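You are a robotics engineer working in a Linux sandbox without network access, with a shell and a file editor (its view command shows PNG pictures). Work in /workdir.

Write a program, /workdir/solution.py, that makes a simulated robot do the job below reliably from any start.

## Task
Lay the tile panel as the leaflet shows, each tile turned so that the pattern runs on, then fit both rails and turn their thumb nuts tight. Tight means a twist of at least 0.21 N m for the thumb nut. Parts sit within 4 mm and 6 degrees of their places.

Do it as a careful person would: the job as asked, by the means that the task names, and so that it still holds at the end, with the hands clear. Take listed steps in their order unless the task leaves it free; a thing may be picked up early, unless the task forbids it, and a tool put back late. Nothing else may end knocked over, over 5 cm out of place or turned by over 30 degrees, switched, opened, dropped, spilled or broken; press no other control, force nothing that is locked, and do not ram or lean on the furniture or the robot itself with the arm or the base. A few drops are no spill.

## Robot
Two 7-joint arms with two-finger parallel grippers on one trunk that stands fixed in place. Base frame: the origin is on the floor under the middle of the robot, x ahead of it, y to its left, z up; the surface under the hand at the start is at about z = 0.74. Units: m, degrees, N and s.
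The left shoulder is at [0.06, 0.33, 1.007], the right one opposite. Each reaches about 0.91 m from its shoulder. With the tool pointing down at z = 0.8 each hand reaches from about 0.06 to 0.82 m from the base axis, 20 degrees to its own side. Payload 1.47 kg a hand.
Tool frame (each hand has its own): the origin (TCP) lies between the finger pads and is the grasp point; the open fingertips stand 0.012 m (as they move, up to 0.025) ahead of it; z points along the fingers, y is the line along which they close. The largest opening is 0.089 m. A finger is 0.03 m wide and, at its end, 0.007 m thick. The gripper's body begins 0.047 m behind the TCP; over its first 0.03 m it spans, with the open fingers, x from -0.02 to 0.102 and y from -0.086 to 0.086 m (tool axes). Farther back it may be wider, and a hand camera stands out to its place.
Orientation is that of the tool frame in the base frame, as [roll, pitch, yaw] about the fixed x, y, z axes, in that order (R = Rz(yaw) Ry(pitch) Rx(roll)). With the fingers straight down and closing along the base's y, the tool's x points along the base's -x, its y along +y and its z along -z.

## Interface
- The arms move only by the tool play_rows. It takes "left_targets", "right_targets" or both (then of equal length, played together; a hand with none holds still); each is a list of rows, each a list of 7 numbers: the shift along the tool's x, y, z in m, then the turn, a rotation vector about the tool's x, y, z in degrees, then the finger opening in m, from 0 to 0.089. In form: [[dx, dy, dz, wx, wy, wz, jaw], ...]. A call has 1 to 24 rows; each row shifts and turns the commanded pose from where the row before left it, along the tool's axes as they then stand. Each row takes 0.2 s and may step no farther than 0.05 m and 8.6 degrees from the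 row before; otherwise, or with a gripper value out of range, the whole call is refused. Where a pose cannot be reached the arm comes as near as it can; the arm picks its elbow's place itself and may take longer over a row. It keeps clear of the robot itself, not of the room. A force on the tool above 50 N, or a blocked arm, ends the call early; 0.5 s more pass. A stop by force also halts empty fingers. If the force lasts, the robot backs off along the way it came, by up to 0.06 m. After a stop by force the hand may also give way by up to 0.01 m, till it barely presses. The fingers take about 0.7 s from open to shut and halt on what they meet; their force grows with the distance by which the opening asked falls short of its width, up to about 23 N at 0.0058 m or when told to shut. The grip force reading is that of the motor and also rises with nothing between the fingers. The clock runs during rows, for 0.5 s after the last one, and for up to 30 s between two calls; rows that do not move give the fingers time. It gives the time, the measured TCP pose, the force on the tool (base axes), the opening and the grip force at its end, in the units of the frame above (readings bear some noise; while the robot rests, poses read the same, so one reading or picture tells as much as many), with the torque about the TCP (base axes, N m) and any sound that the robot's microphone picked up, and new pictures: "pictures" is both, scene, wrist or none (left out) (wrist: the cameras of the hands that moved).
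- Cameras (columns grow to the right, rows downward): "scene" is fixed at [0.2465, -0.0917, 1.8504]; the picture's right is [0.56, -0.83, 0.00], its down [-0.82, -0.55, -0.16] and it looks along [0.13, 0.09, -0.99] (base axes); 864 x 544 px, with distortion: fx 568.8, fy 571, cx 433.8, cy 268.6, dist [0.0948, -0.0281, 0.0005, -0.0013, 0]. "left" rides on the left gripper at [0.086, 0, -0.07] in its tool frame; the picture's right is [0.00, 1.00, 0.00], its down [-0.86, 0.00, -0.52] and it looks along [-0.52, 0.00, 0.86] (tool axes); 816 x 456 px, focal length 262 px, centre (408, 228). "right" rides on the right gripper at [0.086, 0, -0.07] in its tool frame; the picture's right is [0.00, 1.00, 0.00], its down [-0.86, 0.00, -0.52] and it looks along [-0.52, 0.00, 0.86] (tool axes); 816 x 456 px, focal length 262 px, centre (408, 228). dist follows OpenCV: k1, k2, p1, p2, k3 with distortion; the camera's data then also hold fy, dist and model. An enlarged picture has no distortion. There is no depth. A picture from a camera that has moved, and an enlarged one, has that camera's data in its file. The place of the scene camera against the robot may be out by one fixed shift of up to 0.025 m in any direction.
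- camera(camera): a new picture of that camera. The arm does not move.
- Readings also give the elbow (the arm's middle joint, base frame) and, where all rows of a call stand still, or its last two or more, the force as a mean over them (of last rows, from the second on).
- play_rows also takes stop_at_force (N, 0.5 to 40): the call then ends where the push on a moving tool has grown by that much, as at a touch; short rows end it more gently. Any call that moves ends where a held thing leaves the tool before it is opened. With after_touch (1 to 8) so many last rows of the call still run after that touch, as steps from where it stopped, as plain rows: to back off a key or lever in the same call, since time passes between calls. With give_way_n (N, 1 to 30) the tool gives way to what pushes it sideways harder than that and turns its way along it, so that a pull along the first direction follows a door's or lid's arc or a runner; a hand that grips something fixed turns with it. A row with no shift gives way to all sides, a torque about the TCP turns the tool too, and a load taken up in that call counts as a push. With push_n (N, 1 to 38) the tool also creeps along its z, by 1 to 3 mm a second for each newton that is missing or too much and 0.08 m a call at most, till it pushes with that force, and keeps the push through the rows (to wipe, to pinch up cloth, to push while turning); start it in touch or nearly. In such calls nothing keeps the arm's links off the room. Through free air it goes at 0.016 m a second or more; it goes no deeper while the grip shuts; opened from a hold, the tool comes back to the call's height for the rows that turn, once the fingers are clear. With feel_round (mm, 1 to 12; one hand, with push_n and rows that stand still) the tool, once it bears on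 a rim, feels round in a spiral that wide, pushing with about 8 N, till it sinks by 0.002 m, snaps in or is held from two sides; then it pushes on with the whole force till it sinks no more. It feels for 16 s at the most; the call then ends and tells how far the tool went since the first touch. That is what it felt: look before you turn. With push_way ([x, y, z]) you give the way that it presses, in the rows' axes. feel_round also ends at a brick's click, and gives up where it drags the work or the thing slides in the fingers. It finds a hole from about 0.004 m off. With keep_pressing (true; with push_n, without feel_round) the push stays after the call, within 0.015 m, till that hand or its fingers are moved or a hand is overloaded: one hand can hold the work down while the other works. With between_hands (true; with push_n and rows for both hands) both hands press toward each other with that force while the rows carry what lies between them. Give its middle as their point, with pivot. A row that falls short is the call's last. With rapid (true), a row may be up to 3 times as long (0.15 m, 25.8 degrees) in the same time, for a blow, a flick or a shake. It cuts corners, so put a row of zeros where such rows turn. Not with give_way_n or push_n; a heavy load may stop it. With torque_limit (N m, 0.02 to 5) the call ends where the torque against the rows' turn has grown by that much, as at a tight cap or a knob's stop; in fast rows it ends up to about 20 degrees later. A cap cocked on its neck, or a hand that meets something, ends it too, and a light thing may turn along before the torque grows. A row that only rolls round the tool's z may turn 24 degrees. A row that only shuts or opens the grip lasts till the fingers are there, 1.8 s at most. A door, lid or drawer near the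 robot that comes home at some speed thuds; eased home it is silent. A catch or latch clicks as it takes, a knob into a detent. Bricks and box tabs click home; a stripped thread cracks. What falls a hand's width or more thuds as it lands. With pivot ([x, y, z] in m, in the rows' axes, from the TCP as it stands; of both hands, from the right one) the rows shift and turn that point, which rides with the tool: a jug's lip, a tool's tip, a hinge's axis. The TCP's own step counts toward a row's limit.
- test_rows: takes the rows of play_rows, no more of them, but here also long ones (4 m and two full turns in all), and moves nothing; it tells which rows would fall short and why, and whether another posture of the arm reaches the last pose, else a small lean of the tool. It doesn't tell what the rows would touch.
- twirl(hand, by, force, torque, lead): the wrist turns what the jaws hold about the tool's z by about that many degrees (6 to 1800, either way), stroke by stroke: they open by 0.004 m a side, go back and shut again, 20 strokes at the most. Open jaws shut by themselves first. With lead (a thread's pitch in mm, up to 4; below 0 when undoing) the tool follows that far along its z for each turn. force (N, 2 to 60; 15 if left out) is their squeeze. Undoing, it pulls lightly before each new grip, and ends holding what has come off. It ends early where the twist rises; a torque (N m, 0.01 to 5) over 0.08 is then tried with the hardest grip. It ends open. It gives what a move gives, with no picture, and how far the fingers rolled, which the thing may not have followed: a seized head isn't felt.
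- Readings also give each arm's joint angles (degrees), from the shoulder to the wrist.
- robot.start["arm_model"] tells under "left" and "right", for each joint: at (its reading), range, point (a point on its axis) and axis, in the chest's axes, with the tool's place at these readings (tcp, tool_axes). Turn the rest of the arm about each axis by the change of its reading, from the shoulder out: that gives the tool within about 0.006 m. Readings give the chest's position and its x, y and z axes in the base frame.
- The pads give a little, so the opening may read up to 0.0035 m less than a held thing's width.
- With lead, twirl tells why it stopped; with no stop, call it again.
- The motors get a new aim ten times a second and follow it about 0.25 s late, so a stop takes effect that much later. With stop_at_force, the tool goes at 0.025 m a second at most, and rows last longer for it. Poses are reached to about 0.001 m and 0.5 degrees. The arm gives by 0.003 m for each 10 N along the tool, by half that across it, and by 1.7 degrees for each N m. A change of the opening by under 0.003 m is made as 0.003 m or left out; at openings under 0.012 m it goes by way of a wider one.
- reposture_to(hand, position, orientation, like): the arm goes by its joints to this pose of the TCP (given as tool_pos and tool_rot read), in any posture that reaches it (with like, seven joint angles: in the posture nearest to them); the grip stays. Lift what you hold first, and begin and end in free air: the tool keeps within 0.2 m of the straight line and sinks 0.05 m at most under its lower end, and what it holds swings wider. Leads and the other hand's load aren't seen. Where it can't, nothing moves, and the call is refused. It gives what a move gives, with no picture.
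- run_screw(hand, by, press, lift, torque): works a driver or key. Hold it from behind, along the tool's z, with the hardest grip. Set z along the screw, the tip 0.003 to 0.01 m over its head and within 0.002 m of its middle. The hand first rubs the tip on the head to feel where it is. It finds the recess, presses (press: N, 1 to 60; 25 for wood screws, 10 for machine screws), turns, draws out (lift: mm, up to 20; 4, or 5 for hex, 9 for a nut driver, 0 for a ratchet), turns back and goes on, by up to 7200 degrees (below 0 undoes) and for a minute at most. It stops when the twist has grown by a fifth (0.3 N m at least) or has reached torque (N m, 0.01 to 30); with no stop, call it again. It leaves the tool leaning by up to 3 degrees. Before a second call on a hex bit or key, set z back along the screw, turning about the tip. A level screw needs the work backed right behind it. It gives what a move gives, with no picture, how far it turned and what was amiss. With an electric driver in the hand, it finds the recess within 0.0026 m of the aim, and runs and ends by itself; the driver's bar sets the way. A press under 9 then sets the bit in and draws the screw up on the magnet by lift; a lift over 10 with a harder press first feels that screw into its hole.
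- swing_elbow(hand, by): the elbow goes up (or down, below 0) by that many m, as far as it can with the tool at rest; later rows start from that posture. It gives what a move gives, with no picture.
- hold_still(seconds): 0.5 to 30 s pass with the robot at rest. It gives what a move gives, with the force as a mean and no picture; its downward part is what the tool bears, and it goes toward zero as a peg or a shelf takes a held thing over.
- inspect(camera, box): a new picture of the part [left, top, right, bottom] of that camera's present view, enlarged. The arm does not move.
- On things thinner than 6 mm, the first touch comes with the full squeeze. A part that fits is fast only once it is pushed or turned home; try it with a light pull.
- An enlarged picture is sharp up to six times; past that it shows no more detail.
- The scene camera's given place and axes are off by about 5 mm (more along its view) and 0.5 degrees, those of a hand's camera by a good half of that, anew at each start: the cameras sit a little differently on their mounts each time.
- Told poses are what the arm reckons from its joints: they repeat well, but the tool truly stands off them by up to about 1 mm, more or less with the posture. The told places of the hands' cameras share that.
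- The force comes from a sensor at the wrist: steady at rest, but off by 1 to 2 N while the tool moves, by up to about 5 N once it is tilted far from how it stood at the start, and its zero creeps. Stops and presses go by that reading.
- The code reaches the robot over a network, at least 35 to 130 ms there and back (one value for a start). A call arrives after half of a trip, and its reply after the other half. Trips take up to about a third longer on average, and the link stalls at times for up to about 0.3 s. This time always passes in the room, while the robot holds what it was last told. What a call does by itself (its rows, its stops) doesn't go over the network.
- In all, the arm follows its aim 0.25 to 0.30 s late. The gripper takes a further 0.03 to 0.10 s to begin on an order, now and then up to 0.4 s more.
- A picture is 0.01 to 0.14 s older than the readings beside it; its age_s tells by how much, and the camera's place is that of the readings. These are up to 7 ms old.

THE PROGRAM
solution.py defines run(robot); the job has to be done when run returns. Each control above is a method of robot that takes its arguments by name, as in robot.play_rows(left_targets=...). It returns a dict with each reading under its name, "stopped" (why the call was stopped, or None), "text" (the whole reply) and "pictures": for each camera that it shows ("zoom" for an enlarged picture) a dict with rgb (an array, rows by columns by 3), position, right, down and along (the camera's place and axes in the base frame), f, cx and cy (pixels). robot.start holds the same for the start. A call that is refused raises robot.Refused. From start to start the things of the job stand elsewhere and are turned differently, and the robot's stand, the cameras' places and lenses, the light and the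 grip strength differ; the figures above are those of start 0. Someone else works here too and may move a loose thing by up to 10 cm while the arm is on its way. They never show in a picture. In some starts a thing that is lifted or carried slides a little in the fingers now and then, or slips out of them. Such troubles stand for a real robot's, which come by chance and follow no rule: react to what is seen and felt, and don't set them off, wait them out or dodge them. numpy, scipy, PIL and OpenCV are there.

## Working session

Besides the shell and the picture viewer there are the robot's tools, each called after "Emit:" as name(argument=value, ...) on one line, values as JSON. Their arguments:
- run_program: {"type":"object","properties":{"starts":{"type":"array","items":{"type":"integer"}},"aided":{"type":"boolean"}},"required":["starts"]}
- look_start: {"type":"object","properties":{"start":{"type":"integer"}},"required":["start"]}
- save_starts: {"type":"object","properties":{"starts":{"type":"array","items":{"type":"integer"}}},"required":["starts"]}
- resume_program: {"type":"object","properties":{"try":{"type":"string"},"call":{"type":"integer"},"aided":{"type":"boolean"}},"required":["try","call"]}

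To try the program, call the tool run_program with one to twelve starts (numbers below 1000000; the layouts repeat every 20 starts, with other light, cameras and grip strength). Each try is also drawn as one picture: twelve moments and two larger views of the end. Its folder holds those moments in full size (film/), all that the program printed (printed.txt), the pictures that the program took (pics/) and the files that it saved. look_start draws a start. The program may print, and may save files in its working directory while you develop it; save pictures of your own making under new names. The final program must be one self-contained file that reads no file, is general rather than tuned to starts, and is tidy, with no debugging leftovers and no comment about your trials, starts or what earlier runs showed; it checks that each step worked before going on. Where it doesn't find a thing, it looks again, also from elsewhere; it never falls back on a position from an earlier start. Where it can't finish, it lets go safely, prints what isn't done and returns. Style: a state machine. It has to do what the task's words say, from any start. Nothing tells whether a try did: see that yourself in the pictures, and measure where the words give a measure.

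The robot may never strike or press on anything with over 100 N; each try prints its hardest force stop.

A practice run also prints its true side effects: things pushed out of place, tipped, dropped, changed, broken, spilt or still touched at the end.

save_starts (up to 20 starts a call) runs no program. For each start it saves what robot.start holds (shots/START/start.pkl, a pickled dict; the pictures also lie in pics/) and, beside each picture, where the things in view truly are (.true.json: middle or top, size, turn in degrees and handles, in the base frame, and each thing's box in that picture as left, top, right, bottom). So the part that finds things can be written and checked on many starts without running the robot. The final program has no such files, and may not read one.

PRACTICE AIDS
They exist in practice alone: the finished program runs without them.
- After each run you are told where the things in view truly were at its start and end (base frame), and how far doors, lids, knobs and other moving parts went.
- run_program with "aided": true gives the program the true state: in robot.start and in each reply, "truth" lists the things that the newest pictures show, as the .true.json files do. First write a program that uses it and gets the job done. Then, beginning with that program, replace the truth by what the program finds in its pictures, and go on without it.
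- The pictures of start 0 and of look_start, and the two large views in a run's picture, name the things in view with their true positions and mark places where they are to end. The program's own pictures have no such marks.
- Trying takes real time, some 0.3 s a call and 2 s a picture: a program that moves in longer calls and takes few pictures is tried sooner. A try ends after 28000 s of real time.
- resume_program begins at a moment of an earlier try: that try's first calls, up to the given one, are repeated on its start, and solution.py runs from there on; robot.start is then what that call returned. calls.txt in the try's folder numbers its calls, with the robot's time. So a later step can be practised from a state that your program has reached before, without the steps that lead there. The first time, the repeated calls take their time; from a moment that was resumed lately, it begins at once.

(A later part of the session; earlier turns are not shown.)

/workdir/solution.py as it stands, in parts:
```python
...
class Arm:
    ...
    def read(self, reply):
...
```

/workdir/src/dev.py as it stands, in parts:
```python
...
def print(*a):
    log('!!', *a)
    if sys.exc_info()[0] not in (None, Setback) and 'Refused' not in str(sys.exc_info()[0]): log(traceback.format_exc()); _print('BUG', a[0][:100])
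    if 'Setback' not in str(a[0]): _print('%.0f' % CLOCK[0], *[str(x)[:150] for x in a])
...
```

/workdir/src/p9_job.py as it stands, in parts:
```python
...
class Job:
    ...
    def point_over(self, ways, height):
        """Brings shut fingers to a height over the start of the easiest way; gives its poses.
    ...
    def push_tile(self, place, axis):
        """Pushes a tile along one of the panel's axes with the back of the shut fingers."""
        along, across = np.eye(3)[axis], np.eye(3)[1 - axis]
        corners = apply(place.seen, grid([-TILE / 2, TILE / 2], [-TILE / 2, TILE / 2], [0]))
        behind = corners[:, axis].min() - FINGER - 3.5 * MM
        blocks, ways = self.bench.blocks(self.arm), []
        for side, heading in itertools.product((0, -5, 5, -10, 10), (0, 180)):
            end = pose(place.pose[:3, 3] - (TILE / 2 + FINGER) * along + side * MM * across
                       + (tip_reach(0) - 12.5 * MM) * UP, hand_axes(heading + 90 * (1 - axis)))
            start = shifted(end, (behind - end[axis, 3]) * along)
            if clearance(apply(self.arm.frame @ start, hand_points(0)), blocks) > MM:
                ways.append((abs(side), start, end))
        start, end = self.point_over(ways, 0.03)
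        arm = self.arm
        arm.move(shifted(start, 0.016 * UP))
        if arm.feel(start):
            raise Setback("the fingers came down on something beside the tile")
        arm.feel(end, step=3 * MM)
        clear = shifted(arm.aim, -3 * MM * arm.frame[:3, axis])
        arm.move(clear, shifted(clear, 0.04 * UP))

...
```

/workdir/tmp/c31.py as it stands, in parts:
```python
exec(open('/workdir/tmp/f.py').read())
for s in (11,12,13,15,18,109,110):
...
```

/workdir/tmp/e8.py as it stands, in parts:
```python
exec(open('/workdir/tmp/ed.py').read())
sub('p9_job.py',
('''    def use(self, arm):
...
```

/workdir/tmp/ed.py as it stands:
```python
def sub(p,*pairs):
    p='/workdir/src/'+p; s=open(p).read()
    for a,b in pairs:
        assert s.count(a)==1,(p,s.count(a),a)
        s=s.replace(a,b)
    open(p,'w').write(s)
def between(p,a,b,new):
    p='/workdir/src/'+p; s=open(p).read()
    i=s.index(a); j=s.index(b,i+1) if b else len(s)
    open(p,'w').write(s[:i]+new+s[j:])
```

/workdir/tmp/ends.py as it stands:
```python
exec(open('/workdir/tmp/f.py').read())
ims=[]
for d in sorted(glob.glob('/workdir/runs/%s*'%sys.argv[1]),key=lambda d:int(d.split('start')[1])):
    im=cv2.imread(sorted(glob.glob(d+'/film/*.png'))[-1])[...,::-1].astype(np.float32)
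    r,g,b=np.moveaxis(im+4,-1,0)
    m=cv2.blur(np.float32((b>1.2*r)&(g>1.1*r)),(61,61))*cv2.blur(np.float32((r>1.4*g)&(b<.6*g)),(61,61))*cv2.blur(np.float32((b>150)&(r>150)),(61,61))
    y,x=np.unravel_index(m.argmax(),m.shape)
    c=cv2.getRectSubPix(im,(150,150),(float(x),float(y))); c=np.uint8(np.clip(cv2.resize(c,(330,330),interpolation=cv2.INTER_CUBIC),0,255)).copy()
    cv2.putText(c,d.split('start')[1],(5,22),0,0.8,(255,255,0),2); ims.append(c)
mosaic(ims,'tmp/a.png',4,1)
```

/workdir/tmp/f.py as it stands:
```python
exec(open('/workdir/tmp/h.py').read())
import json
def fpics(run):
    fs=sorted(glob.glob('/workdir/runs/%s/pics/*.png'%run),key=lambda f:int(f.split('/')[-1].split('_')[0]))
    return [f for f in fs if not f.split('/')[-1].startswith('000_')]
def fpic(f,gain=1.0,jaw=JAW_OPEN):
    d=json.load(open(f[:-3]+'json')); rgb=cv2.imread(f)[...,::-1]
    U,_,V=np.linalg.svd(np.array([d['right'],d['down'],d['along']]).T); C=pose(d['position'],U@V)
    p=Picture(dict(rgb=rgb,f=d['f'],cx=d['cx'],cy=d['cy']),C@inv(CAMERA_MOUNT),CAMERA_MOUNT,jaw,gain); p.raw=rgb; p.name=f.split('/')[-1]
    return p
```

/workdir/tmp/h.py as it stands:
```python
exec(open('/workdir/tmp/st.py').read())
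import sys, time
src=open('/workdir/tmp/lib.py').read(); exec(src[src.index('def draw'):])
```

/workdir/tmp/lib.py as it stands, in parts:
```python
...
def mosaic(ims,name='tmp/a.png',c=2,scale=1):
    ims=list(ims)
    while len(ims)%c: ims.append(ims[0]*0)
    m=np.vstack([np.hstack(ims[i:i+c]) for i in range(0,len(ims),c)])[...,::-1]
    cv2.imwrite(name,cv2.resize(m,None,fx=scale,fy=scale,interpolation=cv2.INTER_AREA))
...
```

```bash
cd /workdir && cat > tmp/e9.py <<'EOF'
exec(open('/workdir/tmp/ed.py').read())
sub('p9_job.py',
('''        start, end = self.point_over(ways, 0.03)
''','''        if not ways:
            return
        start, end = self.point_over(ways, 0.03)
'''))
EOF
python tmp/e9.py; sed -n '/^ *29[0-9]\.[0-9] /,/^ *30[5-9]\./p' runs/023_start83/log.txt | cut -c1-200 | head -30
cat > tmp/unused.py <<'EOF'
import ast,re,collections
s=open('/workdir/solution.py').read(); t=ast.parse(s)
words=collections.Counter(re.findall(r'[A-Za-z_][A-Za-z_0-9]*',s))
for n in ast.walk(t):
    if isinstance(n,(ast.FunctionDef,ast.ClassDef)) and words[n.name]<2: print('unused def',n.name)
for n in t.body:
    if isinstance(n,ast.Assign):
        for x in ast.walk(n.targets[0]):
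            if isinstance(x,ast.Name) and words[x.id]<2: print('unused const',x.id)
for f in ast.walk(t):
    if isinstance(f,ast.FunctionDef):
        st={x.id for x in ast.walk(f) if isinstance(x,ast.Name) and isinstance(x.ctx,ast.Store)}|{a.arg for a in f.args.args}
        ld={x.id for x in ast.walk(f) if isinstance(x,ast.Name) and isinstance(x.ctx,ast.Load)}
        u=st-ld-{'_','self'}
        if u: print(f.name,u)
EOF
./build.sh final; python tmp/unused.py
```

```text
 295.2   panel 3:0.2,-1.9,-0.1 loose 16
 295.2 #202 adjust_tile left
 295.2 #202 push_tile left
 295.2 #202 check_tile left
 295.2 #202 inspect left
 298.3   panel 3:0.2,-1.9,-0.1 loose 16
 298.3 #205 adjust_tile left
 298.3 #205 push_tile left
 298.3 #205 check_tile left
 298.3 #205 inspect left
 301.3   panel 3:0.2,-1.9,-0.1 loose 16
 301.3 #208 adjust_tile left
 301.3 #208 push_tile left
 301.3 #208 check_tile left
 301.3 #208 inspect left
 304.2   panel 3:0.2,-1.9,-0.1 loose 16
 304.2 #211 adjust_tile left
 304.2 plan left blue (342.4 556.5 759.8 y57.3 t15.2) -> the blue tile in row 2, column 1 grip (0.0 0.0 11.1 y0.0 t0.0) open 66 cost 9.7 gap 0
 304.2 #211 approach left
 311.1   seen (341.4 554.9 760.1 y57.6 t14.8) truth-est [0.6 0.9 1.6] open 66
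 311.1 #215 grasp left
 314.2    feel ok off [ 0.1 -0.4 -0. ] F [-0.5  0.   0. ]
 315.9 #218 carry left
 321.6 #220 lay_tile left
 321.6 #220 measure_grip left
 321.6   in hand (1.09 0.23 -1.50 | 0.19 0.77 0.10) w 50.2 truth-est [-1.   0.2 -0.1]
 324.7    feel ok off [-0.1 -0.  -0.2] F [-0.2  0.2 -0.9]
 325.8    feel ok off [-0.5 -0.1 -0.6] F [-0.1 -0.2 -1.1]
 327.1    feel HIT off [-0.2 -0.3  1. ] F [-0.2 -0.1  0. ]
 329.4 #227 push_tile left
2135 solution.py
```

Emit:
run_program(starts=[120,121,122,123,124,125,126,127,128,129,130,131])

```text
start 120: the program ran to its end; ended at 1341 s after 707 calls; force stops 0; side effects: none; picture: runs/029_start120/film.png
truly, at the start (base frame, m): little red tile middle [0.491, 0.3, 0.76], turned -70.0 degrees; little blue tile middle [0.618, 0.443, 0.755], turned -122.0 degrees; little blue tile middle [0.414, 0.176, 0.76], turned 161.0 degrees; little red tile middle [0.407, -0.204, 0.76], turned 1.0 degrees; little blue tile middle [0.406, -0.283, 0.76], turned -92.0 degrees; little orange tile middle [0.406, -0.371, 0.76], turned -91.0 degrees; little orange tile middle [0.488, 0.195, 0.76], turned -92.0 degrees; little blue tile middle [0.488, -0.283, 0.76], turned 88.0 degrees; little blue tile middle [0.57, 0.195, 0.76], turned -3.0 degrees; little orange tile middle [0.506, -0.382, 0.76], turned -179.0 degrees; little orange tile middle [0.562, -0.207, 0.76], turned 126.0 degrees; little blue tile middle [0.498, 0.444, 0.755], turned 114.0 degrees; little red tile middle [0.385, 0.296, 0.76], turned 11.0 degrees; little blue tile middle [0.569, 0.273, 0.76], turned -8.0 degrees; little blue tile middle [0.488, -0.195, 0.76], turned -90.0 degrees; little red tile middle [0.438, -0.442,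 0.754], turned -93.0 degrees
truly, at the end (base frame, m): little red tile middle [0.453, 0.077, 0.772], turned 0.0 degrees; little blue tile middle [0.453, -0.024, 0.772], turned 90.0 degrees; little blue tile middle [0.605, 0.027, 0.772], turned -90.0 degrees; little red tile middle [0.604, -0.074, 0.772], turned -180.0 degrees; little blue tile middle [0.604, -0.023, 0.772], turned -90.0 degrees; little orange tile middle [0.554, 0.027, 0.772], turned -90.0 degrees; little orange tile middle [0.504, 0.026, 0.772], turned 0.0 degrees; little blue tile middle [0.554, -0.074, 0.772], turned -180.0 degrees; little blue tile middle [0.504, 0.077, 0.772], turned 0.0 degrees; little orange tile middle [0.554, -0.024, 0.772], turned -180.0 degrees; little orange tile middle [0.504, -0.024, 0.772], turned 90.0 degrees; little blue tile middle [0.454, 0.026, 0.772], turned 90.0 degrees; little red tile middle [0.604, 0.077, 0.772], turned -90.0 degrees; little blue tile middle [0.554, 0.077, 0.772], turned 0.0 degrees; little blue tile middle [0.504, -0.074, 0.772], turned -180.0 degrees; little red tile middle [0.453, -0.075, 0.772], turned 90.0 degrees
The panel is laid and fastened.

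start 121: the program ran to its end; ended at 1416 s after 714 calls; force stops 0; side effects: none; picture: runs/029_start121/film.png
truly, at the start (base frame, m): little red tile middle [0.395, 0.439, 0.76], turned 130.0 degrees; little blue tile middle [0.379, 0.551, 0.748], turned -101.0 degrees; little blue tile middle [0.444, 0.309, 0.76], turned -98.0 degrees; little red tile middle [0.406, -0.095, 0.76], turned 1.0 degrees; little blue tile middle [0.384, -0.227, 0.76], turned 96.0 degrees; little orange tile middle [0.407, -0.334, 0.756], turned -75.0 degrees; little orange tile middle [0.742, 0.36, 0.748], turned -125.0 degrees; little blue tile middle [0.566, -0.341, 0.755], turned -19.0 degrees; little blue tile middle [0.57, 0.295, 0.76], turned -3.0 degrees; little orange tile middle [0.588, -0.213, 0.76], turned 102.0 degrees; little orange tile middle [0.582, -0.1, 0.76], turned 91.0 degrees; little blue tile middle [0.581, 0.395, 0.76], turned 30.0 degrees; little red tile middle [0.351, 0.338, 0.756], turned 176.0 degrees; little blue tile middle [0.481, 0.438, 0.76], turned 156.0 degrees; little blue tile middle [0.496, -0.107, 0.76], turned 52.0 degrees; little red tile middle [0.498, -0.251, 0.76], turned 90.0 degrees
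truly, at the end (base frame, m): little red tile middle [0.604, 0.176, 0.772], turned -90.0 degrees; little blue tile middle [0.605, 0.076, 0.772], turned -90.0 degrees; little blue tile middle [0.604, 0.126, 0.772], turned -90.0 degrees; little red tile middle [0.604, 0.025, 0.772], turned 180.0 degrees; little blue tile middle [0.554, 0.026, 0.772], turned -180.0 degrees; little orange tile middle [0.554, 0.126, 0.772], turned -90.0 degrees; little orange tile middle [0.504, 0.076, 0.772], turned 90.0 degrees; little blue tile middle [0.454, 0.075, 0.772], turned 90.0 degrees; little blue tile middle [0.503, 0.176, 0.772], turned 0.0 degrees; little orange tile middle [0.555, 0.076, 0.772], turned -180.0 degrees; little orange tile middle [0.504, 0.126, 0.772], turned 0.0 degrees; little blue tile middle [0.504, 0.025, 0.772], turned 180.0 degrees; little red tile middle [0.453, 0.025, 0.772], turned 90.0 degrees; little blue tile middle [0.553, 0.176, 0.772], turned 0.0 degrees; little blue tile middle [0.453, 0.126, 0.772], turned 90.0 degrees; little red tile middle [0.453, 0.176, 0.772], turned 0.0 degrees
Setback in carry: the left arm did not arrive: stopped in row 5 (left hand): the held thing left the tool; the commanded pose is now the measured one
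Setback in carry: the left arm did not arrive: stopped in row 5 (left hand): the held thing left the tool; the commanded pose is now the measured one
The panel is laid and fastened.

start 122: the program ran to its end; ended at 1501 s after 779 calls; force stops 0; side effects: none; picture: runs/029_start122/film.png
truly, at the start (base frame, m): little red tile middle [0.361, 0.384, 0.756], turned -31.0 degrees; little blue tile middle [0.488, 0.233, 0.76], turned -178.0 degrees; little blue tile middle [0.37, 0.13, 0.76], turned -144.0 degrees; little red tile middle [0.376, -0.24, 0.76], turned -98.0 degrees; little blue tile middle [0.419, -0.341, 0.76], turned 11.0 degrees; little orange tile middle [0.406, -0.421, 0.76], turned -91.0 degrees; little orange tile middle [0.488, 0.145, 0.76], turned -92.0 degrees; little blue tile middle [0.488, -0.333, 0.76], turned 88.0 degrees; little blue tile middle [0.566, 0.126, 0.76], turned -145.0 degrees; little orange tile middle [0.57, -0.333, 0.76], turned 88.0 degrees; little orange tile middle [0.57, -0.245, 0.76], turned 178.0 degrees; little blue tile middle [0.574, 0.305, 0.76], turned 10.0 degrees; little red tile middle [0.367, 0.284, 0.76], turned 142.0 degrees; little blue tile middle [0.488, 0.397, 0.748], turned -176.0 degrees; little blue tile middle [0.488, -0.245, 0.76], turned -90.0 degrees; little red tile middle [0.558, -0.44, 0.76], turned -51.0 degrees
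truly, at the end (base frame, m): little red tile middle [0.453, 0.027, 0.772], turned 0.0 degrees; little blue tile middle [0.503, -0.125, 0.772], turned 180.0 degrees; little blue tile middle [0.553, 0.027, 0.772], turned 0.0 degrees; little red tile middle [0.603, -0.125, 0.772], turned 180.0 degrees; little blue tile middle [0.604, -0.023, 0.772], turned -90.0 degrees; little orange tile middle [0.553, -0.023, 0.772], turned -90.0 degrees; little orange tile middle [0.503, -0.024, 0.772], turned 0.0 degrees; little blue tile middle [0.604, -0.073, 0.772], turned -90.0 degrees; little blue tile middle [0.452, -0.074, 0.772], turned 90.0 degrees; little orange tile middle [0.554, -0.074, 0.772], turned -180.0 degrees; little orange tile middle [0.502, -0.074, 0.772], turned 90.0 degrees; little blue tile middle [0.452, -0.024, 0.772], turned 90.0 degrees; little red tile middle [0.604, 0.027, 0.772], turned -90.0 degrees; little blue tile middle [0.503, 0.026, 0.772], turned 0.0 degrees; little blue tile middle [0.553, -0.125, 0.772], turned 180.0 degrees; little red tile middle [0.452, -0.124, 0.772], turned 90.0 degrees
Setback in approach: the part is no longer where it was
The panel is laid and fastened.

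start 123: the program ran to its end; ended at 1353 s after 705 calls; force stops 0; side effects: none; picture: runs/029_start123/film.png
truly, at the start (base frame, m): little red tile middle [0.401, 0.391, 0.76], turned -109.0 degrees; little blue tile middle [0.401, 0.475, 0.76], turned -163.0 degrees; little blue tile middle [0.323, 0.278, 0.76], turned -168.0 degrees; little red tile middle [0.308, -0.107, 0.76], turned 13.0 degrees; little blue tile middle [0.272, -0.222, 0.76], turned 177.0 degrees; little orange tile middle [0.299, -0.334, 0.756], turned 15.0 degrees; little orange tile middle [0.448, 0.296, 0.76], turned -132.0 degrees; little blue tile middle [0.388, -0.183, 0.76], turned 88.0 degrees; little blue tile middle [0.539, 0.292, 0.76], turned 171.0 degrees; little orange tile middle [0.395, -0.328, 0.758], turned -159.0 degrees; little orange tile middle [0.47, -0.095, 0.76], turned 178.0 degrees; little blue tile middle [0.513, 0.558, 0.748], turned 150.0 degrees; little red tile middle [0.306, 0.383, 0.76], turned 179.0 degrees; little blue tile middle [0.341, 0.554, 0.754], turned -33.0 degrees; little blue tile middle [0.388, -0.095, 0.76], turned -90.0 degrees; little red tile middle [0.621, -0.21, 0.754], turned 76.0 degrees
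truly, at the end (base frame, m): little red tile middle [0.504, 0.025, 0.772], turned 180.0 degrees; little blue tile middle [0.503, 0.076, 0.772], turned -90.0 degrees; little blue tile middle [0.504, 0.127, 0.772], turned -90.0 degrees; little red tile middle [0.353, 0.177, 0.772], turned 0.0 degrees; little blue tile middle [0.352, 0.077, 0.772], turned 90.0 degrees; little orange tile middle [0.453, 0.076, 0.772], turned 180.0 degrees; little orange tile middle [0.453, 0.126, 0.772], turned -90.0 degrees; little blue tile middle [0.453, 0.026, 0.772], turned -180.0 degrees; little blue tile middle [0.403, 0.177, 0.772], turned 0.0 degrees; little orange tile middle [0.403, 0.076, 0.772], turned 90.0 degrees; little orange tile middle [0.403, 0.127, 0.772], turned 0.0 degrees; little blue tile middle [0.353, 0.127, 0.772], turned 90.0 degrees; little red tile middle [0.504, 0.177, 0.772], turned -90.0 degrees; little blue tile middle [0.453, 0.177, 0.772], turned 0.0 degrees; little blue tile middle [0.402, 0.026, 0.772], turned 180.0 degrees; little red tile middle [0.351, 0.025, 0.772], turned 90.0 degrees
Setback in approach: it found no way there; nothing moved
The panel is laid and fastened.

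start 124: the program ran to its end; ended at 1387 s after 733 calls; force stops 0; side effects: none; picture: runs/029_start124/film.png
truly, at the start (base frame, m): little red tile middle [0.343, 0.492, 0.755], turned -59.0 degrees; little blue tile middle [0.45, 0.359, 0.76], turned 5.0 degrees; little blue tile middle [0.37, 0.215, 0.76], turned -5.0 degrees; little red tile middle [0.341, -0.13, 0.76], turned 35.0 degrees; little blue tile middle [0.321, -0.228, 0.76], turned -65.0 degrees; little orange tile middle [0.309, -0.335, 0.759], turned 78.0 degrees; little orange tile middle [0.683, 0.307, 0.748], turned 79.0 degrees; little blue tile middle [0.467, -0.241, 0.76], turned 156.0 degrees; little blue tile middle [0.444, 0.257, 0.76], turned -83.0 degrees; little orange tile middle [0.551, -0.264, 0.76], turned -100.0 degrees; little orange tile middle [0.508, -0.138, 0.76], turned 9.0 degrees; little blue tile middle [0.512, 0.485, 0.756], turned -101.0 degrees; little red tile middle [0.329, 0.328, 0.76], turned -156.0 degrees; little blue tile middle [0.545, 0.359, 0.76], turned 68.0 degrees; little blue tile middle [0.438, -0.145, 0.76], turned -90.0 degrees; little red tile middle [0.438, -0.321, 0.76], turned -93.0 degrees
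truly, at the end (base frame, m): little red tile middle [0.403, 0.126, 0.772], turned 0.0 degrees; little blue tile middle [0.454, 0.126, 0.772], turned 0.0 degrees; little blue tile middle [0.555, 0.076, 0.772], turned -90.0 degrees; little red tile middle [0.554, -0.025, 0.772], turned -180.0 degrees; little blue tile middle [0.555, 0.026, 0.772], turned -90.0 degrees; little orange tile middle [0.504, 0.076, 0.772], turned -90.0 degrees; little orange tile middle [0.454, 0.025, 0.772], turned 90.0 degrees; little blue tile middle [0.504, -0.025, 0.772], turned 180.0 degrees; little blue tile middle [0.504, 0.126, 0.772], turned 0.0 degrees; little orange tile middle [0.454, 0.076, 0.772], turned 0.0 degrees; little orange tile middle [0.504, 0.025, 0.772], turned 180.0 degrees; little blue tile middle [0.403, 0.075, 0.772], turned 90.0 degrees; little red tile middle [0.554, 0.126, 0.772], turned -90.0 degrees; little blue tile middle [0.403, 0.025, 0.772], turned 90.0 degrees; little blue tile middle [0.454, -0.026, 0.772], turned -180.0 degrees; little red tile middle [0.404, -0.025, 0.772], turned 90.0 degrees
The panel is laid and fastened.

start 125: the program ran to its end; ended at 1475 s after 735 calls; force stops 0; side effects: none; picture: runs/029_start125/film.png
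truly, at the start (base frame, m): little red tile middle [0.516, 0.502, 0.748], turned -73.0 degrees; little blue tile middle [0.379, 0.383, 0.76], turned -148.0 degrees; little blue tile middle [0.406, 0.245, 0.76], turned -3.0 degrees; little red tile middle [0.417, -0.166, 0.76], turned -80.0 degrees; little blue tile middle [0.391, -0.24, 0.76], turned 17.0 degrees; little orange tile middle [0.399, -0.35, 0.76], turned -20.0 degrees; little orange tile middle [0.488, 0.245, 0.76], turned -92.0 degrees; little blue tile middle [0.488, -0.233, 0.76], turned 88.0 degrees; little blue tile middle [0.563, 0.235, 0.76], turned 23.0 degrees; little orange tile middle [0.718, -0.215, 0.755], turned -50.0 degrees; little orange tile middle [0.572, -0.194, 0.76], turned 143.0 degrees; little blue tile middle [0.509, 0.421, 0.76], turned 176.0 degrees; little red tile middle [0.399, 0.503, 0.748], turned -70.0 degrees; little blue tile middle [0.475, 0.322, 0.76], turned 104.0 degrees; little blue tile middle [0.488, -0.145, 0.76], turned -90.0 degrees; little red tile middle [0.509, -0.39, 0.755], turned 30.0 degrees
truly, at the end (base frame, m): little red tile middle [0.453, 0.126, 0.772], turned 0.0 degrees; little blue tile middle [0.605, 0.076, 0.772], turned -90.0 degrees; little blue tile middle [0.504, 0.126, 0.772], turned 0.0 degrees; little red tile middle [0.453, -0.025, 0.772], turned 91.0 degrees; little blue tile middle [0.554, -0.025, 0.772], turned 179.0 degrees; little orange tile middle [0.555, 0.026, 0.772], turned -180.0 degrees; little orange tile middle [0.554, 0.076, 0.772], turned -90.0 degrees; little blue tile middle [0.504, -0.025, 0.772], turned 180.0 degrees; little blue tile middle [0.454, 0.076, 0.772], turned 90.0 degrees; little orange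 tile middle [0.505, 0.025, 0.772], turned 90.0 degrees; little orange tile middle [0.504, 0.076, 0.772], turned 0.0 degrees; little blue tile middle [0.554, 0.126, 0.772], turned 0.0 degrees; little red tile middle [0.604, 0.126, 0.772], turned -90.0 degrees; little blue tile middle [0.605, 0.025, 0.772], turned -90.0 degrees; little blue tile middle [0.455, 0.025, 0.772], turned 90.0 degrees; little red tile middle [0.604, -0.025, 0.772], turned 179.0 degrees
Setback in approach: the part is no longer where it was
Setback in carry: the left arm did not arrive: stopped in row 5 (left hand): the held thing left the tool; the commanded pose is now the measured one
Setback in approach: the part is no longer where it was
Setback in carry: the right arm did not arrive: stopped in row 4 (right hand): the held thing left the tool; the commanded pose is now the measured one
The panel is laid and fastened.

start 126: the program ran to its end; ended at 1455 s after 745 calls; force stops 0; side effects: none; picture: runs/029_start126/film.png
truly, at the start (base frame, m): little red tile middle [0.335, 0.414, 0.76], turned -43.0 degrees; little blue tile middle [0.409, 0.459, 0.748], turned -2.0 degrees; little blue tile middle [0.34, 0.177, 0.76], turned 87.0 degrees; little red tile middle [0.346, -0.219, 0.76], turned 43.0 degrees; little blue tile middle [0.334, -0.305, 0.76], turned 155.0 degrees; little orange tile middle [0.324, -0.382, 0.76], turned -8.0 degrees; little orange tile middle [0.438, 0.195, 0.76], turned -92.0 degrees; little blue tile middle [0.438, -0.283, 0.76], turned 88.0 degrees; little blue tile middle [0.554, 0.191, 0.76], turned 87.0 degrees; little orange tile middle [0.523, -0.325, 0.76], turned -37.0 degrees; little orange tile middle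 [0.539, -0.228, 0.76], turned -159.0 degrees; little blue tile middle [0.53, 0.312, 0.76], turned 1.0 degrees; little red tile middle [0.33, 0.327, 0.76], turned -103.0 degrees; little blue tile middle [0.516, 0.451, 0.748], turned -10.0 degrees; little blue tile middle [0.438, -0.195, 0.76], turned -90.0 degrees; little red tile middle [0.439, -0.427, 0.758], turned 71.0 degrees
truly, at the end (base frame, m): little red tile middle [0.404, 0.076, 0.772], turned 0.0 degrees; little blue tile middle [0.504, 0.076, 0.772], turned 0.0 degrees; little blue tile middle [0.554, -0.025, 0.772], turned -90.0 degrees; little red tile middle [0.554, -0.075, 0.772], turned 180.0 degrees; little blue tile middle [0.554, 0.026, 0.772], turned -90.0 degrees; little orange tile middle [0.504, 0.026, 0.772], turned -90.0 degrees; little orange tile middle [0.454, 0.026, 0.772], turned 0.0 degrees; little blue tile middle [0.453, -0.075, 0.772], turned -180.0 degrees; little blue tile middle [0.403, -0.025, 0.772], turned 90.0 degrees; little orange tile middle [0.504, -0.025, 0.772], turned 180.0 degrees; little orange tile middle [0.453, -0.025, 0.772], turned 90.0 degrees; little blue tile middle [0.454, 0.076, 0.772], turned 0.0 degrees; little red tile middle [0.554, 0.076, 0.772], turned -90.0 degrees; little blue tile middle [0.403, 0.025, 0.772], turned 90.0 degrees; little blue tile middle [0.503, -0.076, 0.772], turned 180.0 degrees; little red tile middle [0.403, -0.076, 0.772], turned 90.0 degrees
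Setback in carry: the right arm did not arrive: stopped in row 7 (right hand): the held thing left the tool; the commanded pose is now the measured one
Setback in approach: the part is no longer where it was
Setback in carry: the left arm did not arrive: stopped in row 5 (left hand): the held thing left the tool; the commanded pose is now the measured one
Setback in lay_tile: the tile does not reach the plate
The panel is laid and fastened.

start 127: the program ran to its end; ended at 1662 s after 833 calls; force stops 0; side effects: none; picture: runs/029_start127/film.png
truly, at the start (base frame, m): little red tile middle [0.46, 0.222, 0.76], turned 157.0 degrees; little blue tile middle [0.388, 0.233, 0.76], turned -178.0 degrees; little blue tile middle [0.252, 0.135, 0.757], turned -75.0 degrees; little red tile middle [0.256, -0.231, 0.758], turned -93.0 degrees; little blue tile middle [0.306, -0.333, 0.76], turned -92.0 degrees; little orange tile middle [0.335, -0.404, 0.76], turned 159.0 degrees; little orange tile middle [0.388, 0.145, 0.76], turned -92.0 degrees; little blue tile middle [0.388, -0.333, 0.76], turned 88.0 degrees; little blue tile middle [0.56, 0.155, 0.76], turned 90.0 degrees; little orange tile middle [0.47, -0.333, 0.76], turned 88.0 degrees; little orange tile middle [0.47, -0.245, 0.76], turned 178.0 degrees; little blue tile middle [0.553, 0.251, 0.76], turned 128.0 degrees; little red tile middle [0.306, 0.233, 0.76], turned 179.0 degrees; little blue tile middle [0.388, 0.321, 0.76], turned 88.0 degrees; little blue tile middle [0.385, -0.218, 0.76], turned 97.0 degrees; little red tile middle [0.42, -0.453, 0.76], turned -75.0 degrees
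truly, at the end (base frame, m): little red tile middle [0.353, -0.125, 0.772], turned 90.0 degrees; little blue tile middle [0.403, 0.026, 0.772], turned 0.0 degrees; little blue tile middle [0.403, -0.125, 0.772], turned 180.0 degrees; little red tile middle [0.504, -0.125, 0.772], turned -180.0 degrees; little blue tile middle [0.454, -0.125, 0.772], turned -180.0 degrees; little orange tile middle [0.454, -0.024, 0.772], turned -90.0 degrees; little orange tile middle [0.403, -0.075, 0.772], turned 90.0 degrees; little blue tile middle [0.504, -0.074, 0.772], turned -90.0 degrees; little blue tile middle [0.353, -0.074, 0.772], turned 90.0 degrees; little orange tile middle [0.453, -0.074, 0.772], turned -180.0 degrees; little orange tile middle [0.403, -0.024, 0.772], turned 0.0 degrees; little blue tile middle [0.352, -0.024, 0.772], turned 90.0 degrees; little red tile middle [0.504, 0.027, 0.772], turned -90.0 degrees; little blue tile middle [0.454, 0.026, 0.772], turned 0.0 degrees; little blue tile middle [0.504, -0.023, 0.772], turned -90.0 degrees; little red tile middle [0.353, 0.026, 0.772], turned 0.0 degrees
Setback in carry: the left arm did not arrive: stopped in row 8 (left hand): the held thing left the tool; the commanded pose is now the measured one
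Setback in approach: it found no way there; nothing moved
Setback in carry: the right arm did not arrive: stopped in row 7 (right hand): the held thing left the tool; the commanded pose is now the measured one
Setback in carry: the left arm did not arrive: stopped in row 5 (left hand): the held thing left the tool; the commanded pose is now the measured one
Setback in carry: the left arm did not arrive: stopped in row 5 (left hand): the held thing left the tool; the commanded pose is now the measured one
Setback in carry: the left arm did not arrive: stopped in row 5 (left hand): the held thing left the tool; the commanded pose is now the measured one
The panel is laid and fastened.

start 128: the program ran to its end; ended at 1288 s after 653 calls; force stops 0; side effects: none; picture: runs/029_start128/film.png
truly, at the start (base frame, m): little red tile middle [0.486, 0.314, 0.76], turned -145.0 degrees; little blue tile middle [0.377, 0.226, 0.76], turned 126.0 degrees; little blue tile middle [0.306, 0.145, 0.76], turned -3.0 degrees; little red tile middle [0.268, -0.237, 0.76], turned -19.0 degrees; little blue tile middle [0.306, -0.333, 0.76], turned -92.0 degrees; little orange tile middle [0.28, -0.413, 0.76], turned 113.0 degrees; little orange tile middle [0.388, 0.145, 0.76], turned -92.0 degrees; little blue tile middle [0.388, -0.333, 0.76], turned 88.0 degrees; little blue tile middle [0.47, 0.145, 0.76], turned -3.0 degrees; little orange tile middle [0.47, -0.333, 0.76], turned 88.0 degrees; little orange tile middle [0.47, -0.245, 0.76], turned 178.0 degrees; little blue tile middle [0.445, 0.405, 0.748], turned 118.0 degrees; little red tile middle [0.272, 0.248, 0.76], turned -107.0 degrees; little blue tile middle [0.408, 0.313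, 0.76], turned 84.0 degrees; little blue tile middle [0.388, -0.245, 0.76], turned -90.0 degrees; little red tile middle [0.406, -0.46, 0.76], turned -27.0 degrees
truly, at the end (base frame, m): little red tile middle [0.353, 0.027, 0.772], turned 0.0 degrees; little blue tile middle [0.403, 0.027, 0.772], turned 0.0 degrees; little blue tile middle [0.453, 0.027, 0.772], turned 0.0 degrees; little red tile middle [0.352, -0.125, 0.772], turned 90.0 degrees; little blue tile middle [0.454, -0.124, 0.772], turned 180.0 degrees; little orange tile middle [0.403, -0.074, 0.772], turned 90.0 degrees; little orange tile middle [0.403, -0.024, 0.772], turned 0.0 degrees; little blue tile middle [0.504, -0.023, 0.772], turned -90.0 degrees; little blue tile middle [0.352, -0.023, 0.772], turned 90.0 degrees; little orange tile middle [0.453, -0.023, 0.772], turned -90.0 degrees; little orange tile middle [0.454, -0.074, 0.772], turned -180.0 degrees; little blue tile middle [0.353, -0.074, 0.772], turned 90.0 degrees; little red tile middle [0.504, -0.124, 0.772], turned 180.0 degrees; little blue tile middle [0.403, -0.124, 0.772], turned 180.0 degrees; little blue tile middle [0.504, -0.073, 0.772], turned -90.0 degrees; little red tile middle [0.503, 0.027, 0.772], turned -90.0 degrees
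The panel is laid and fastened.

start 129: the program ran to its end; ended at 1283 s after 660 calls; force stops 0; side effects: none; picture: runs/029_start129/film.png
truly, at the start (base frame, m): little red tile middle [0.591, 0.49, 0.754], turned -92.0 degrees; little blue tile middle [0.517, 0.412, 0.76], turned -8.0 degrees; little blue tile middle [0.406, 0.245, 0.76], turned -3.0 degrees; little red tile middle [0.406, -0.145, 0.76], turned 1.0 degrees; little blue tile middle [0.383, -0.24, 0.76], turned 66.0 degrees; little orange tile middle [0.355, -0.315, 0.757], turned 90.0 degrees; little orange tile middle [0.488, 0.245, 0.76], turned -92.0 degrees; little blue tile middle [0.488, -0.233, 0.76], turned 88.0 degrees; little blue tile middle [0.595, 0.241, 0.76], turned -39.0 degrees; little orange tile middle [0.57, -0.233, 0.76], turned 88.0 degrees; little orange tile middle [0.57, -0.145, 0.76], turned 178.0 degrees; little blue tile middle [0.57, 0.333, 0.76], turned -94.0 degrees; little red tile middle [0.39, 0.331, 0.76], turned 169.0 degrees; little blue tile middle [0.497, 0.503, 0.748], turned 73.0 degrees; little blue tile middle [0.488, -0.145, 0.76], turned -90.0 degrees; little red tile middle [0.438, -0.335, 0.76], turned 14.0 degrees
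truly, at the end (base frame, m): little red tile middle [0.453, 0.126, 0.772], turned 0.0 degrees; little blue tile middle [0.605, 0.026, 0.772], turned -90.0 degrees; little blue tile middle [0.604, 0.076, 0.772], turned -90.0 degrees; little red tile middle [0.453, -0.026, 0.772], turned 90.0 degrees; little blue tile middle [0.555, -0.024, 0.772], turned 180.0 degrees; little orange tile middle [0.504, 0.026, 0.772], turned 90.0 degrees; little orange tile middle [0.554, 0.076, 0.772], turned -90.0 degrees; little blue tile middle [0.504, -0.025, 0.772], turned 180.0 degrees; little blue tile middle [0.453, 0.076, 0.772], turned 91.0 degrees; little orange tile middle [0.554, 0.026, 0.772], turned -180.0 degrees; little orange tile middle [0.504, 0.076, 0.772], turned 0.0 degrees; little blue tile middle [0.504, 0.126, 0.772], turned 0.0 degrees; little red tile middle [0.604, 0.126, 0.772], turned -90.0 degrees; little blue tile middle [0.554, 0.126, 0.772], turned 0.0 degrees; little blue tile middle [0.454, 0.026, 0.772], turned 91.0 degrees; little red tile middle [0.605, -0.025, 0.772], turned 180.0 degrees
The panel is laid and fastened.

start 130: the program ran to its end; ended at 1539 s after 820 calls; force stops 0; side effects: none; picture: runs/029_start130/film.png
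truly, at the start (base frame, m): little red tile middle [0.371, 0.357, 0.76], turned 55.0 degrees; little blue tile middle [0.485, 0.202, 0.76], turned -92.0 degrees; little blue tile middle [0.406, 0.145, 0.76], turned -3.0 degrees; little red tile middle [0.411, -0.214, 0.76], turned 0.0 degrees; little blue tile middle [0.408, -0.346, 0.76], turned 69.0 degrees; little orange tile middle [0.406, -0.421, 0.76], turned -91.0 degrees; little orange tile middle [0.562, 0.133, 0.76], turned 13.0 degrees; little blue tile middle [0.438, -0.49, 0.755], turned 86.0 degrees; little blue tile middle [0.666, 0.141, 0.76], turned -46.0 degrees; little orange tile middle [0.57, -0.333, 0.76], turned 88.0 degrees; little orange tile middle [0.553, -0.215, 0.76], turned -2.0 degrees; little blue tile middle [0.64, 0.39, 0.756], turned -45.0 degrees; little red tile middle [0.484, 0.404, 0.748], turned 101.0 degrees; little blue tile middle [0.379, 0.235, 0.76], turned -158.0 degrees; little blue tile middle [0.488, -0.245, 0.76], turned -90.0 degrees; little red tile middle [0.573, -0.417, 0.76], turned 30.0 degrees
truly, at the end (base frame, m): little red tile middle [0.604, 0.026, 0.772], turned -90.0 degrees; little blue tile middle [0.504, 0.027, 0.772], turned 0.0 degrees; little blue tile middle [0.554, -0.125, 0.772], turned 180.0 degrees; little red tile middle [0.605, -0.125, 0.772], turned 180.0 degrees; little blue tile middle [0.605, -0.024, 0.772], turned -90.0 degrees; little orange tile middle [0.554, -0.024, 0.772], turned -90.0 degrees; little orange tile middle [0.504, -0.075, 0.772], turned 90.0 degrees; little blue tile middle [0.504, -0.125, 0.772], turned 180.0 degrees; little blue tile middle [0.453, -0.075, 0.772], turned 90.0 degrees; little orange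 tile middle [0.554, -0.074, 0.772], turned 180.0 degrees; little orange tile middle [0.504, -0.024, 0.772], turned 0.0 degrees; little blue tile middle [0.454, -0.024, 0.772], turned 90.0 degrees; little red tile middle [0.454, 0.026, 0.772], turned 0.0 degrees; little blue tile middle [0.554, 0.026, 0.772], turned 0.0 degrees; little blue tile middle [0.605, -0.075, 0.772], turned -90.0 degrees; little red tile middle [0.453, -0.126, 0.772], turned 90.0 degrees
Setback in carry: the right arm did not arrive: stopped in row 5 (right hand): the held thing left the tool; the commanded pose is now the measured one
Setback in carry: the left arm did not arrive: stopped in row 13 (left hand): the held thing left the tool; the commanded pose is now the measured one
Setback in carry: the left arm did not arrive: stopped in row 6 (left hand): the held thing left the tool; the commanded pose is now the measured one
Setback in carry: the right arm did not arrive: stopped in row 5 (right hand): the held thing left the tool; the commanded pose is now the measured one
Setback in carry: the right arm did not arrive: stopped in row 4 (right hand): the held thing left the tool; the commanded pose is now the measured one
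Setback in carry: the right arm did not arrive: stopped in row 13 (right hand): the held thing left the tool; the commanded pose is now the measured one
The panel is laid and fastened.

start 131: the program ran to its end; ended at 1428 s after 746 calls; force stops 0; side effects: none; picture: runs/029_start131/film.png
truly, at the start (base frame, m): little red tile middle [0.323, 0.311, 0.76], turned 159.0 degrees; little blue tile middle [0.336, 0.441, 0.755], turned 72.0 degrees; little blue tile middle [0.356, 0.195, 0.76], turned -3.0 degrees; little red tile middle [0.344, -0.188, 0.76], turned 111.0 degrees; little blue tile middle [0.356, -0.283, 0.76], turned -92.0 degrees; little orange tile middle [0.388, -0.365, 0.76], turned 79.0 degrees; little orange tile middle [0.462, 0.195, 0.76], turned -159.0 degrees; little blue tile middle [0.438, -0.283, 0.76], turned 88.0 degrees; little blue tile middle [0.666, 0.319, 0.755], turned -167.0 degrees; little orange tile middle [0.52, -0.283, 0.76], turned 88.0 degrees; little orange tile middle [0.541, -0.172, 0.76], turned 39.0 degrees; little blue tile middle [0.567, 0.362, 0.76], turned 138.0 degrees; little red tile middle [0.569, 0.219, 0.76], turned 73.0 degrees; little blue tile middle [0.438, 0.371, 0.76], turned 88.0 degrees; little blue tile middle [0.437, -0.18, 0.76], turned -20.0 degrees; little red tile middle [0.49, -0.392, 0.76], turned -159.0 degrees
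truly, at the end (base frame, m): little red tile middle [0.554, 0.076, 0.772], turned -90.0 degrees; little blue tile middle [0.554, 0.026, 0.772], turned -90.0 degrees; little blue tile middle [0.504, 0.077, 0.772], turned 0.0 degrees; little red tile middle [0.554, -0.074, 0.772], turned -180.0 degrees; little blue tile middle [0.554, -0.024, 0.772], turned -90.0 degrees; little orange tile middle [0.503, 0.026, 0.772], turned -90.0 degrees; little orange tile middle [0.453, 0.026, 0.772], turned -1.0 degrees; little blue tile middle [0.503, -0.075, 0.772], turned -180.0 degrees; little blue tile middle [0.402, -0.024, 0.772], turned 90.0 degrees; little orange tile middle [0.504, -0.024, 0.772], turned -180.0 degrees; little orange tile middle [0.453, -0.024, 0.772], turned 90.0 degrees; little blue tile middle [0.402, 0.027, 0.772], turned 90.0 degrees; little red tile middle [0.403, 0.077, 0.772], turned 0.0 degrees; little blue tile middle [0.454, 0.076, 0.772], turned 0.0 degrees; little blue tile middle [0.453, -0.074, 0.772], turned 180.0 degrees; little red tile middle [0.402, -0.075, 0.772], turned 90.0 degrees
Setback in carry: the left arm did not arrive: stopped in row 13 (left hand): the held thing left the tool; the commanded pose is now the measured one
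Setback in carry: the left arm did not arrive: stopped in row 14 (left hand): the held thing left the tool; the commanded pose is now the measured one
The panel is laid and fastened.
```

```bash
cd /workdir && cp -r src tmp/src_029 && cp solution.py tmp/solution_029.py && python tmp/ends.py 029 && ls runs/029_start120 && tail -5 runs/029_start120/calls.txt | cut -c1-200
```

```text
calls.txt
film
film.png
pics
printed.txt
solution.py
703 1335.4 s reposture_to
704 1336.8 s play_rows
705 1336.9 s inspect
706 1339.9 s reposture_to
707 1340.9 s play_rows
```

View /workdir/tmp/a.png

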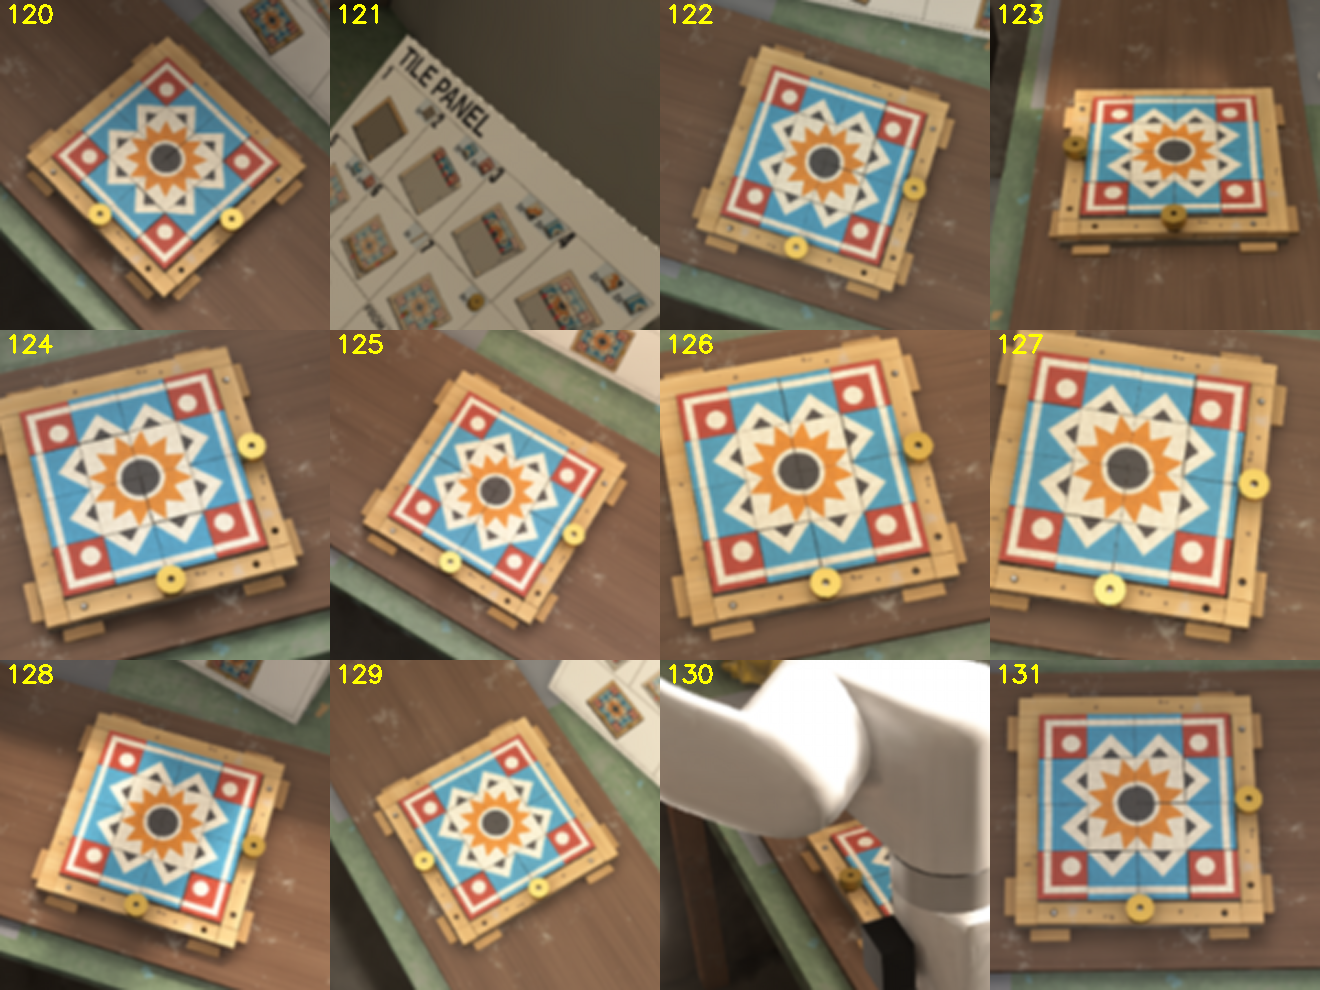

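```bash
cd /workdir && cat > tmp/ends2.py <<'EOF'
exec(open('/workdir/tmp/f.py').read())
ims=[]
for r in sys.argv[1:]:
    f=fpics(r)[-1]; c=cv2.imread(f)[...,::-1].copy(); c=cv2.resize(c,(660,369),interpolation=cv2.INTER_AREA)
    cv2.putText(c,r.split('start')[1],(5,22),0,0.8,(255,255,0),2); ims.append(c)
mosaic(ims,'tmp/a.png',2,1)
EOF
python tmp/ends2.py 029_start121 029_start130
```

```text
(no output)
```

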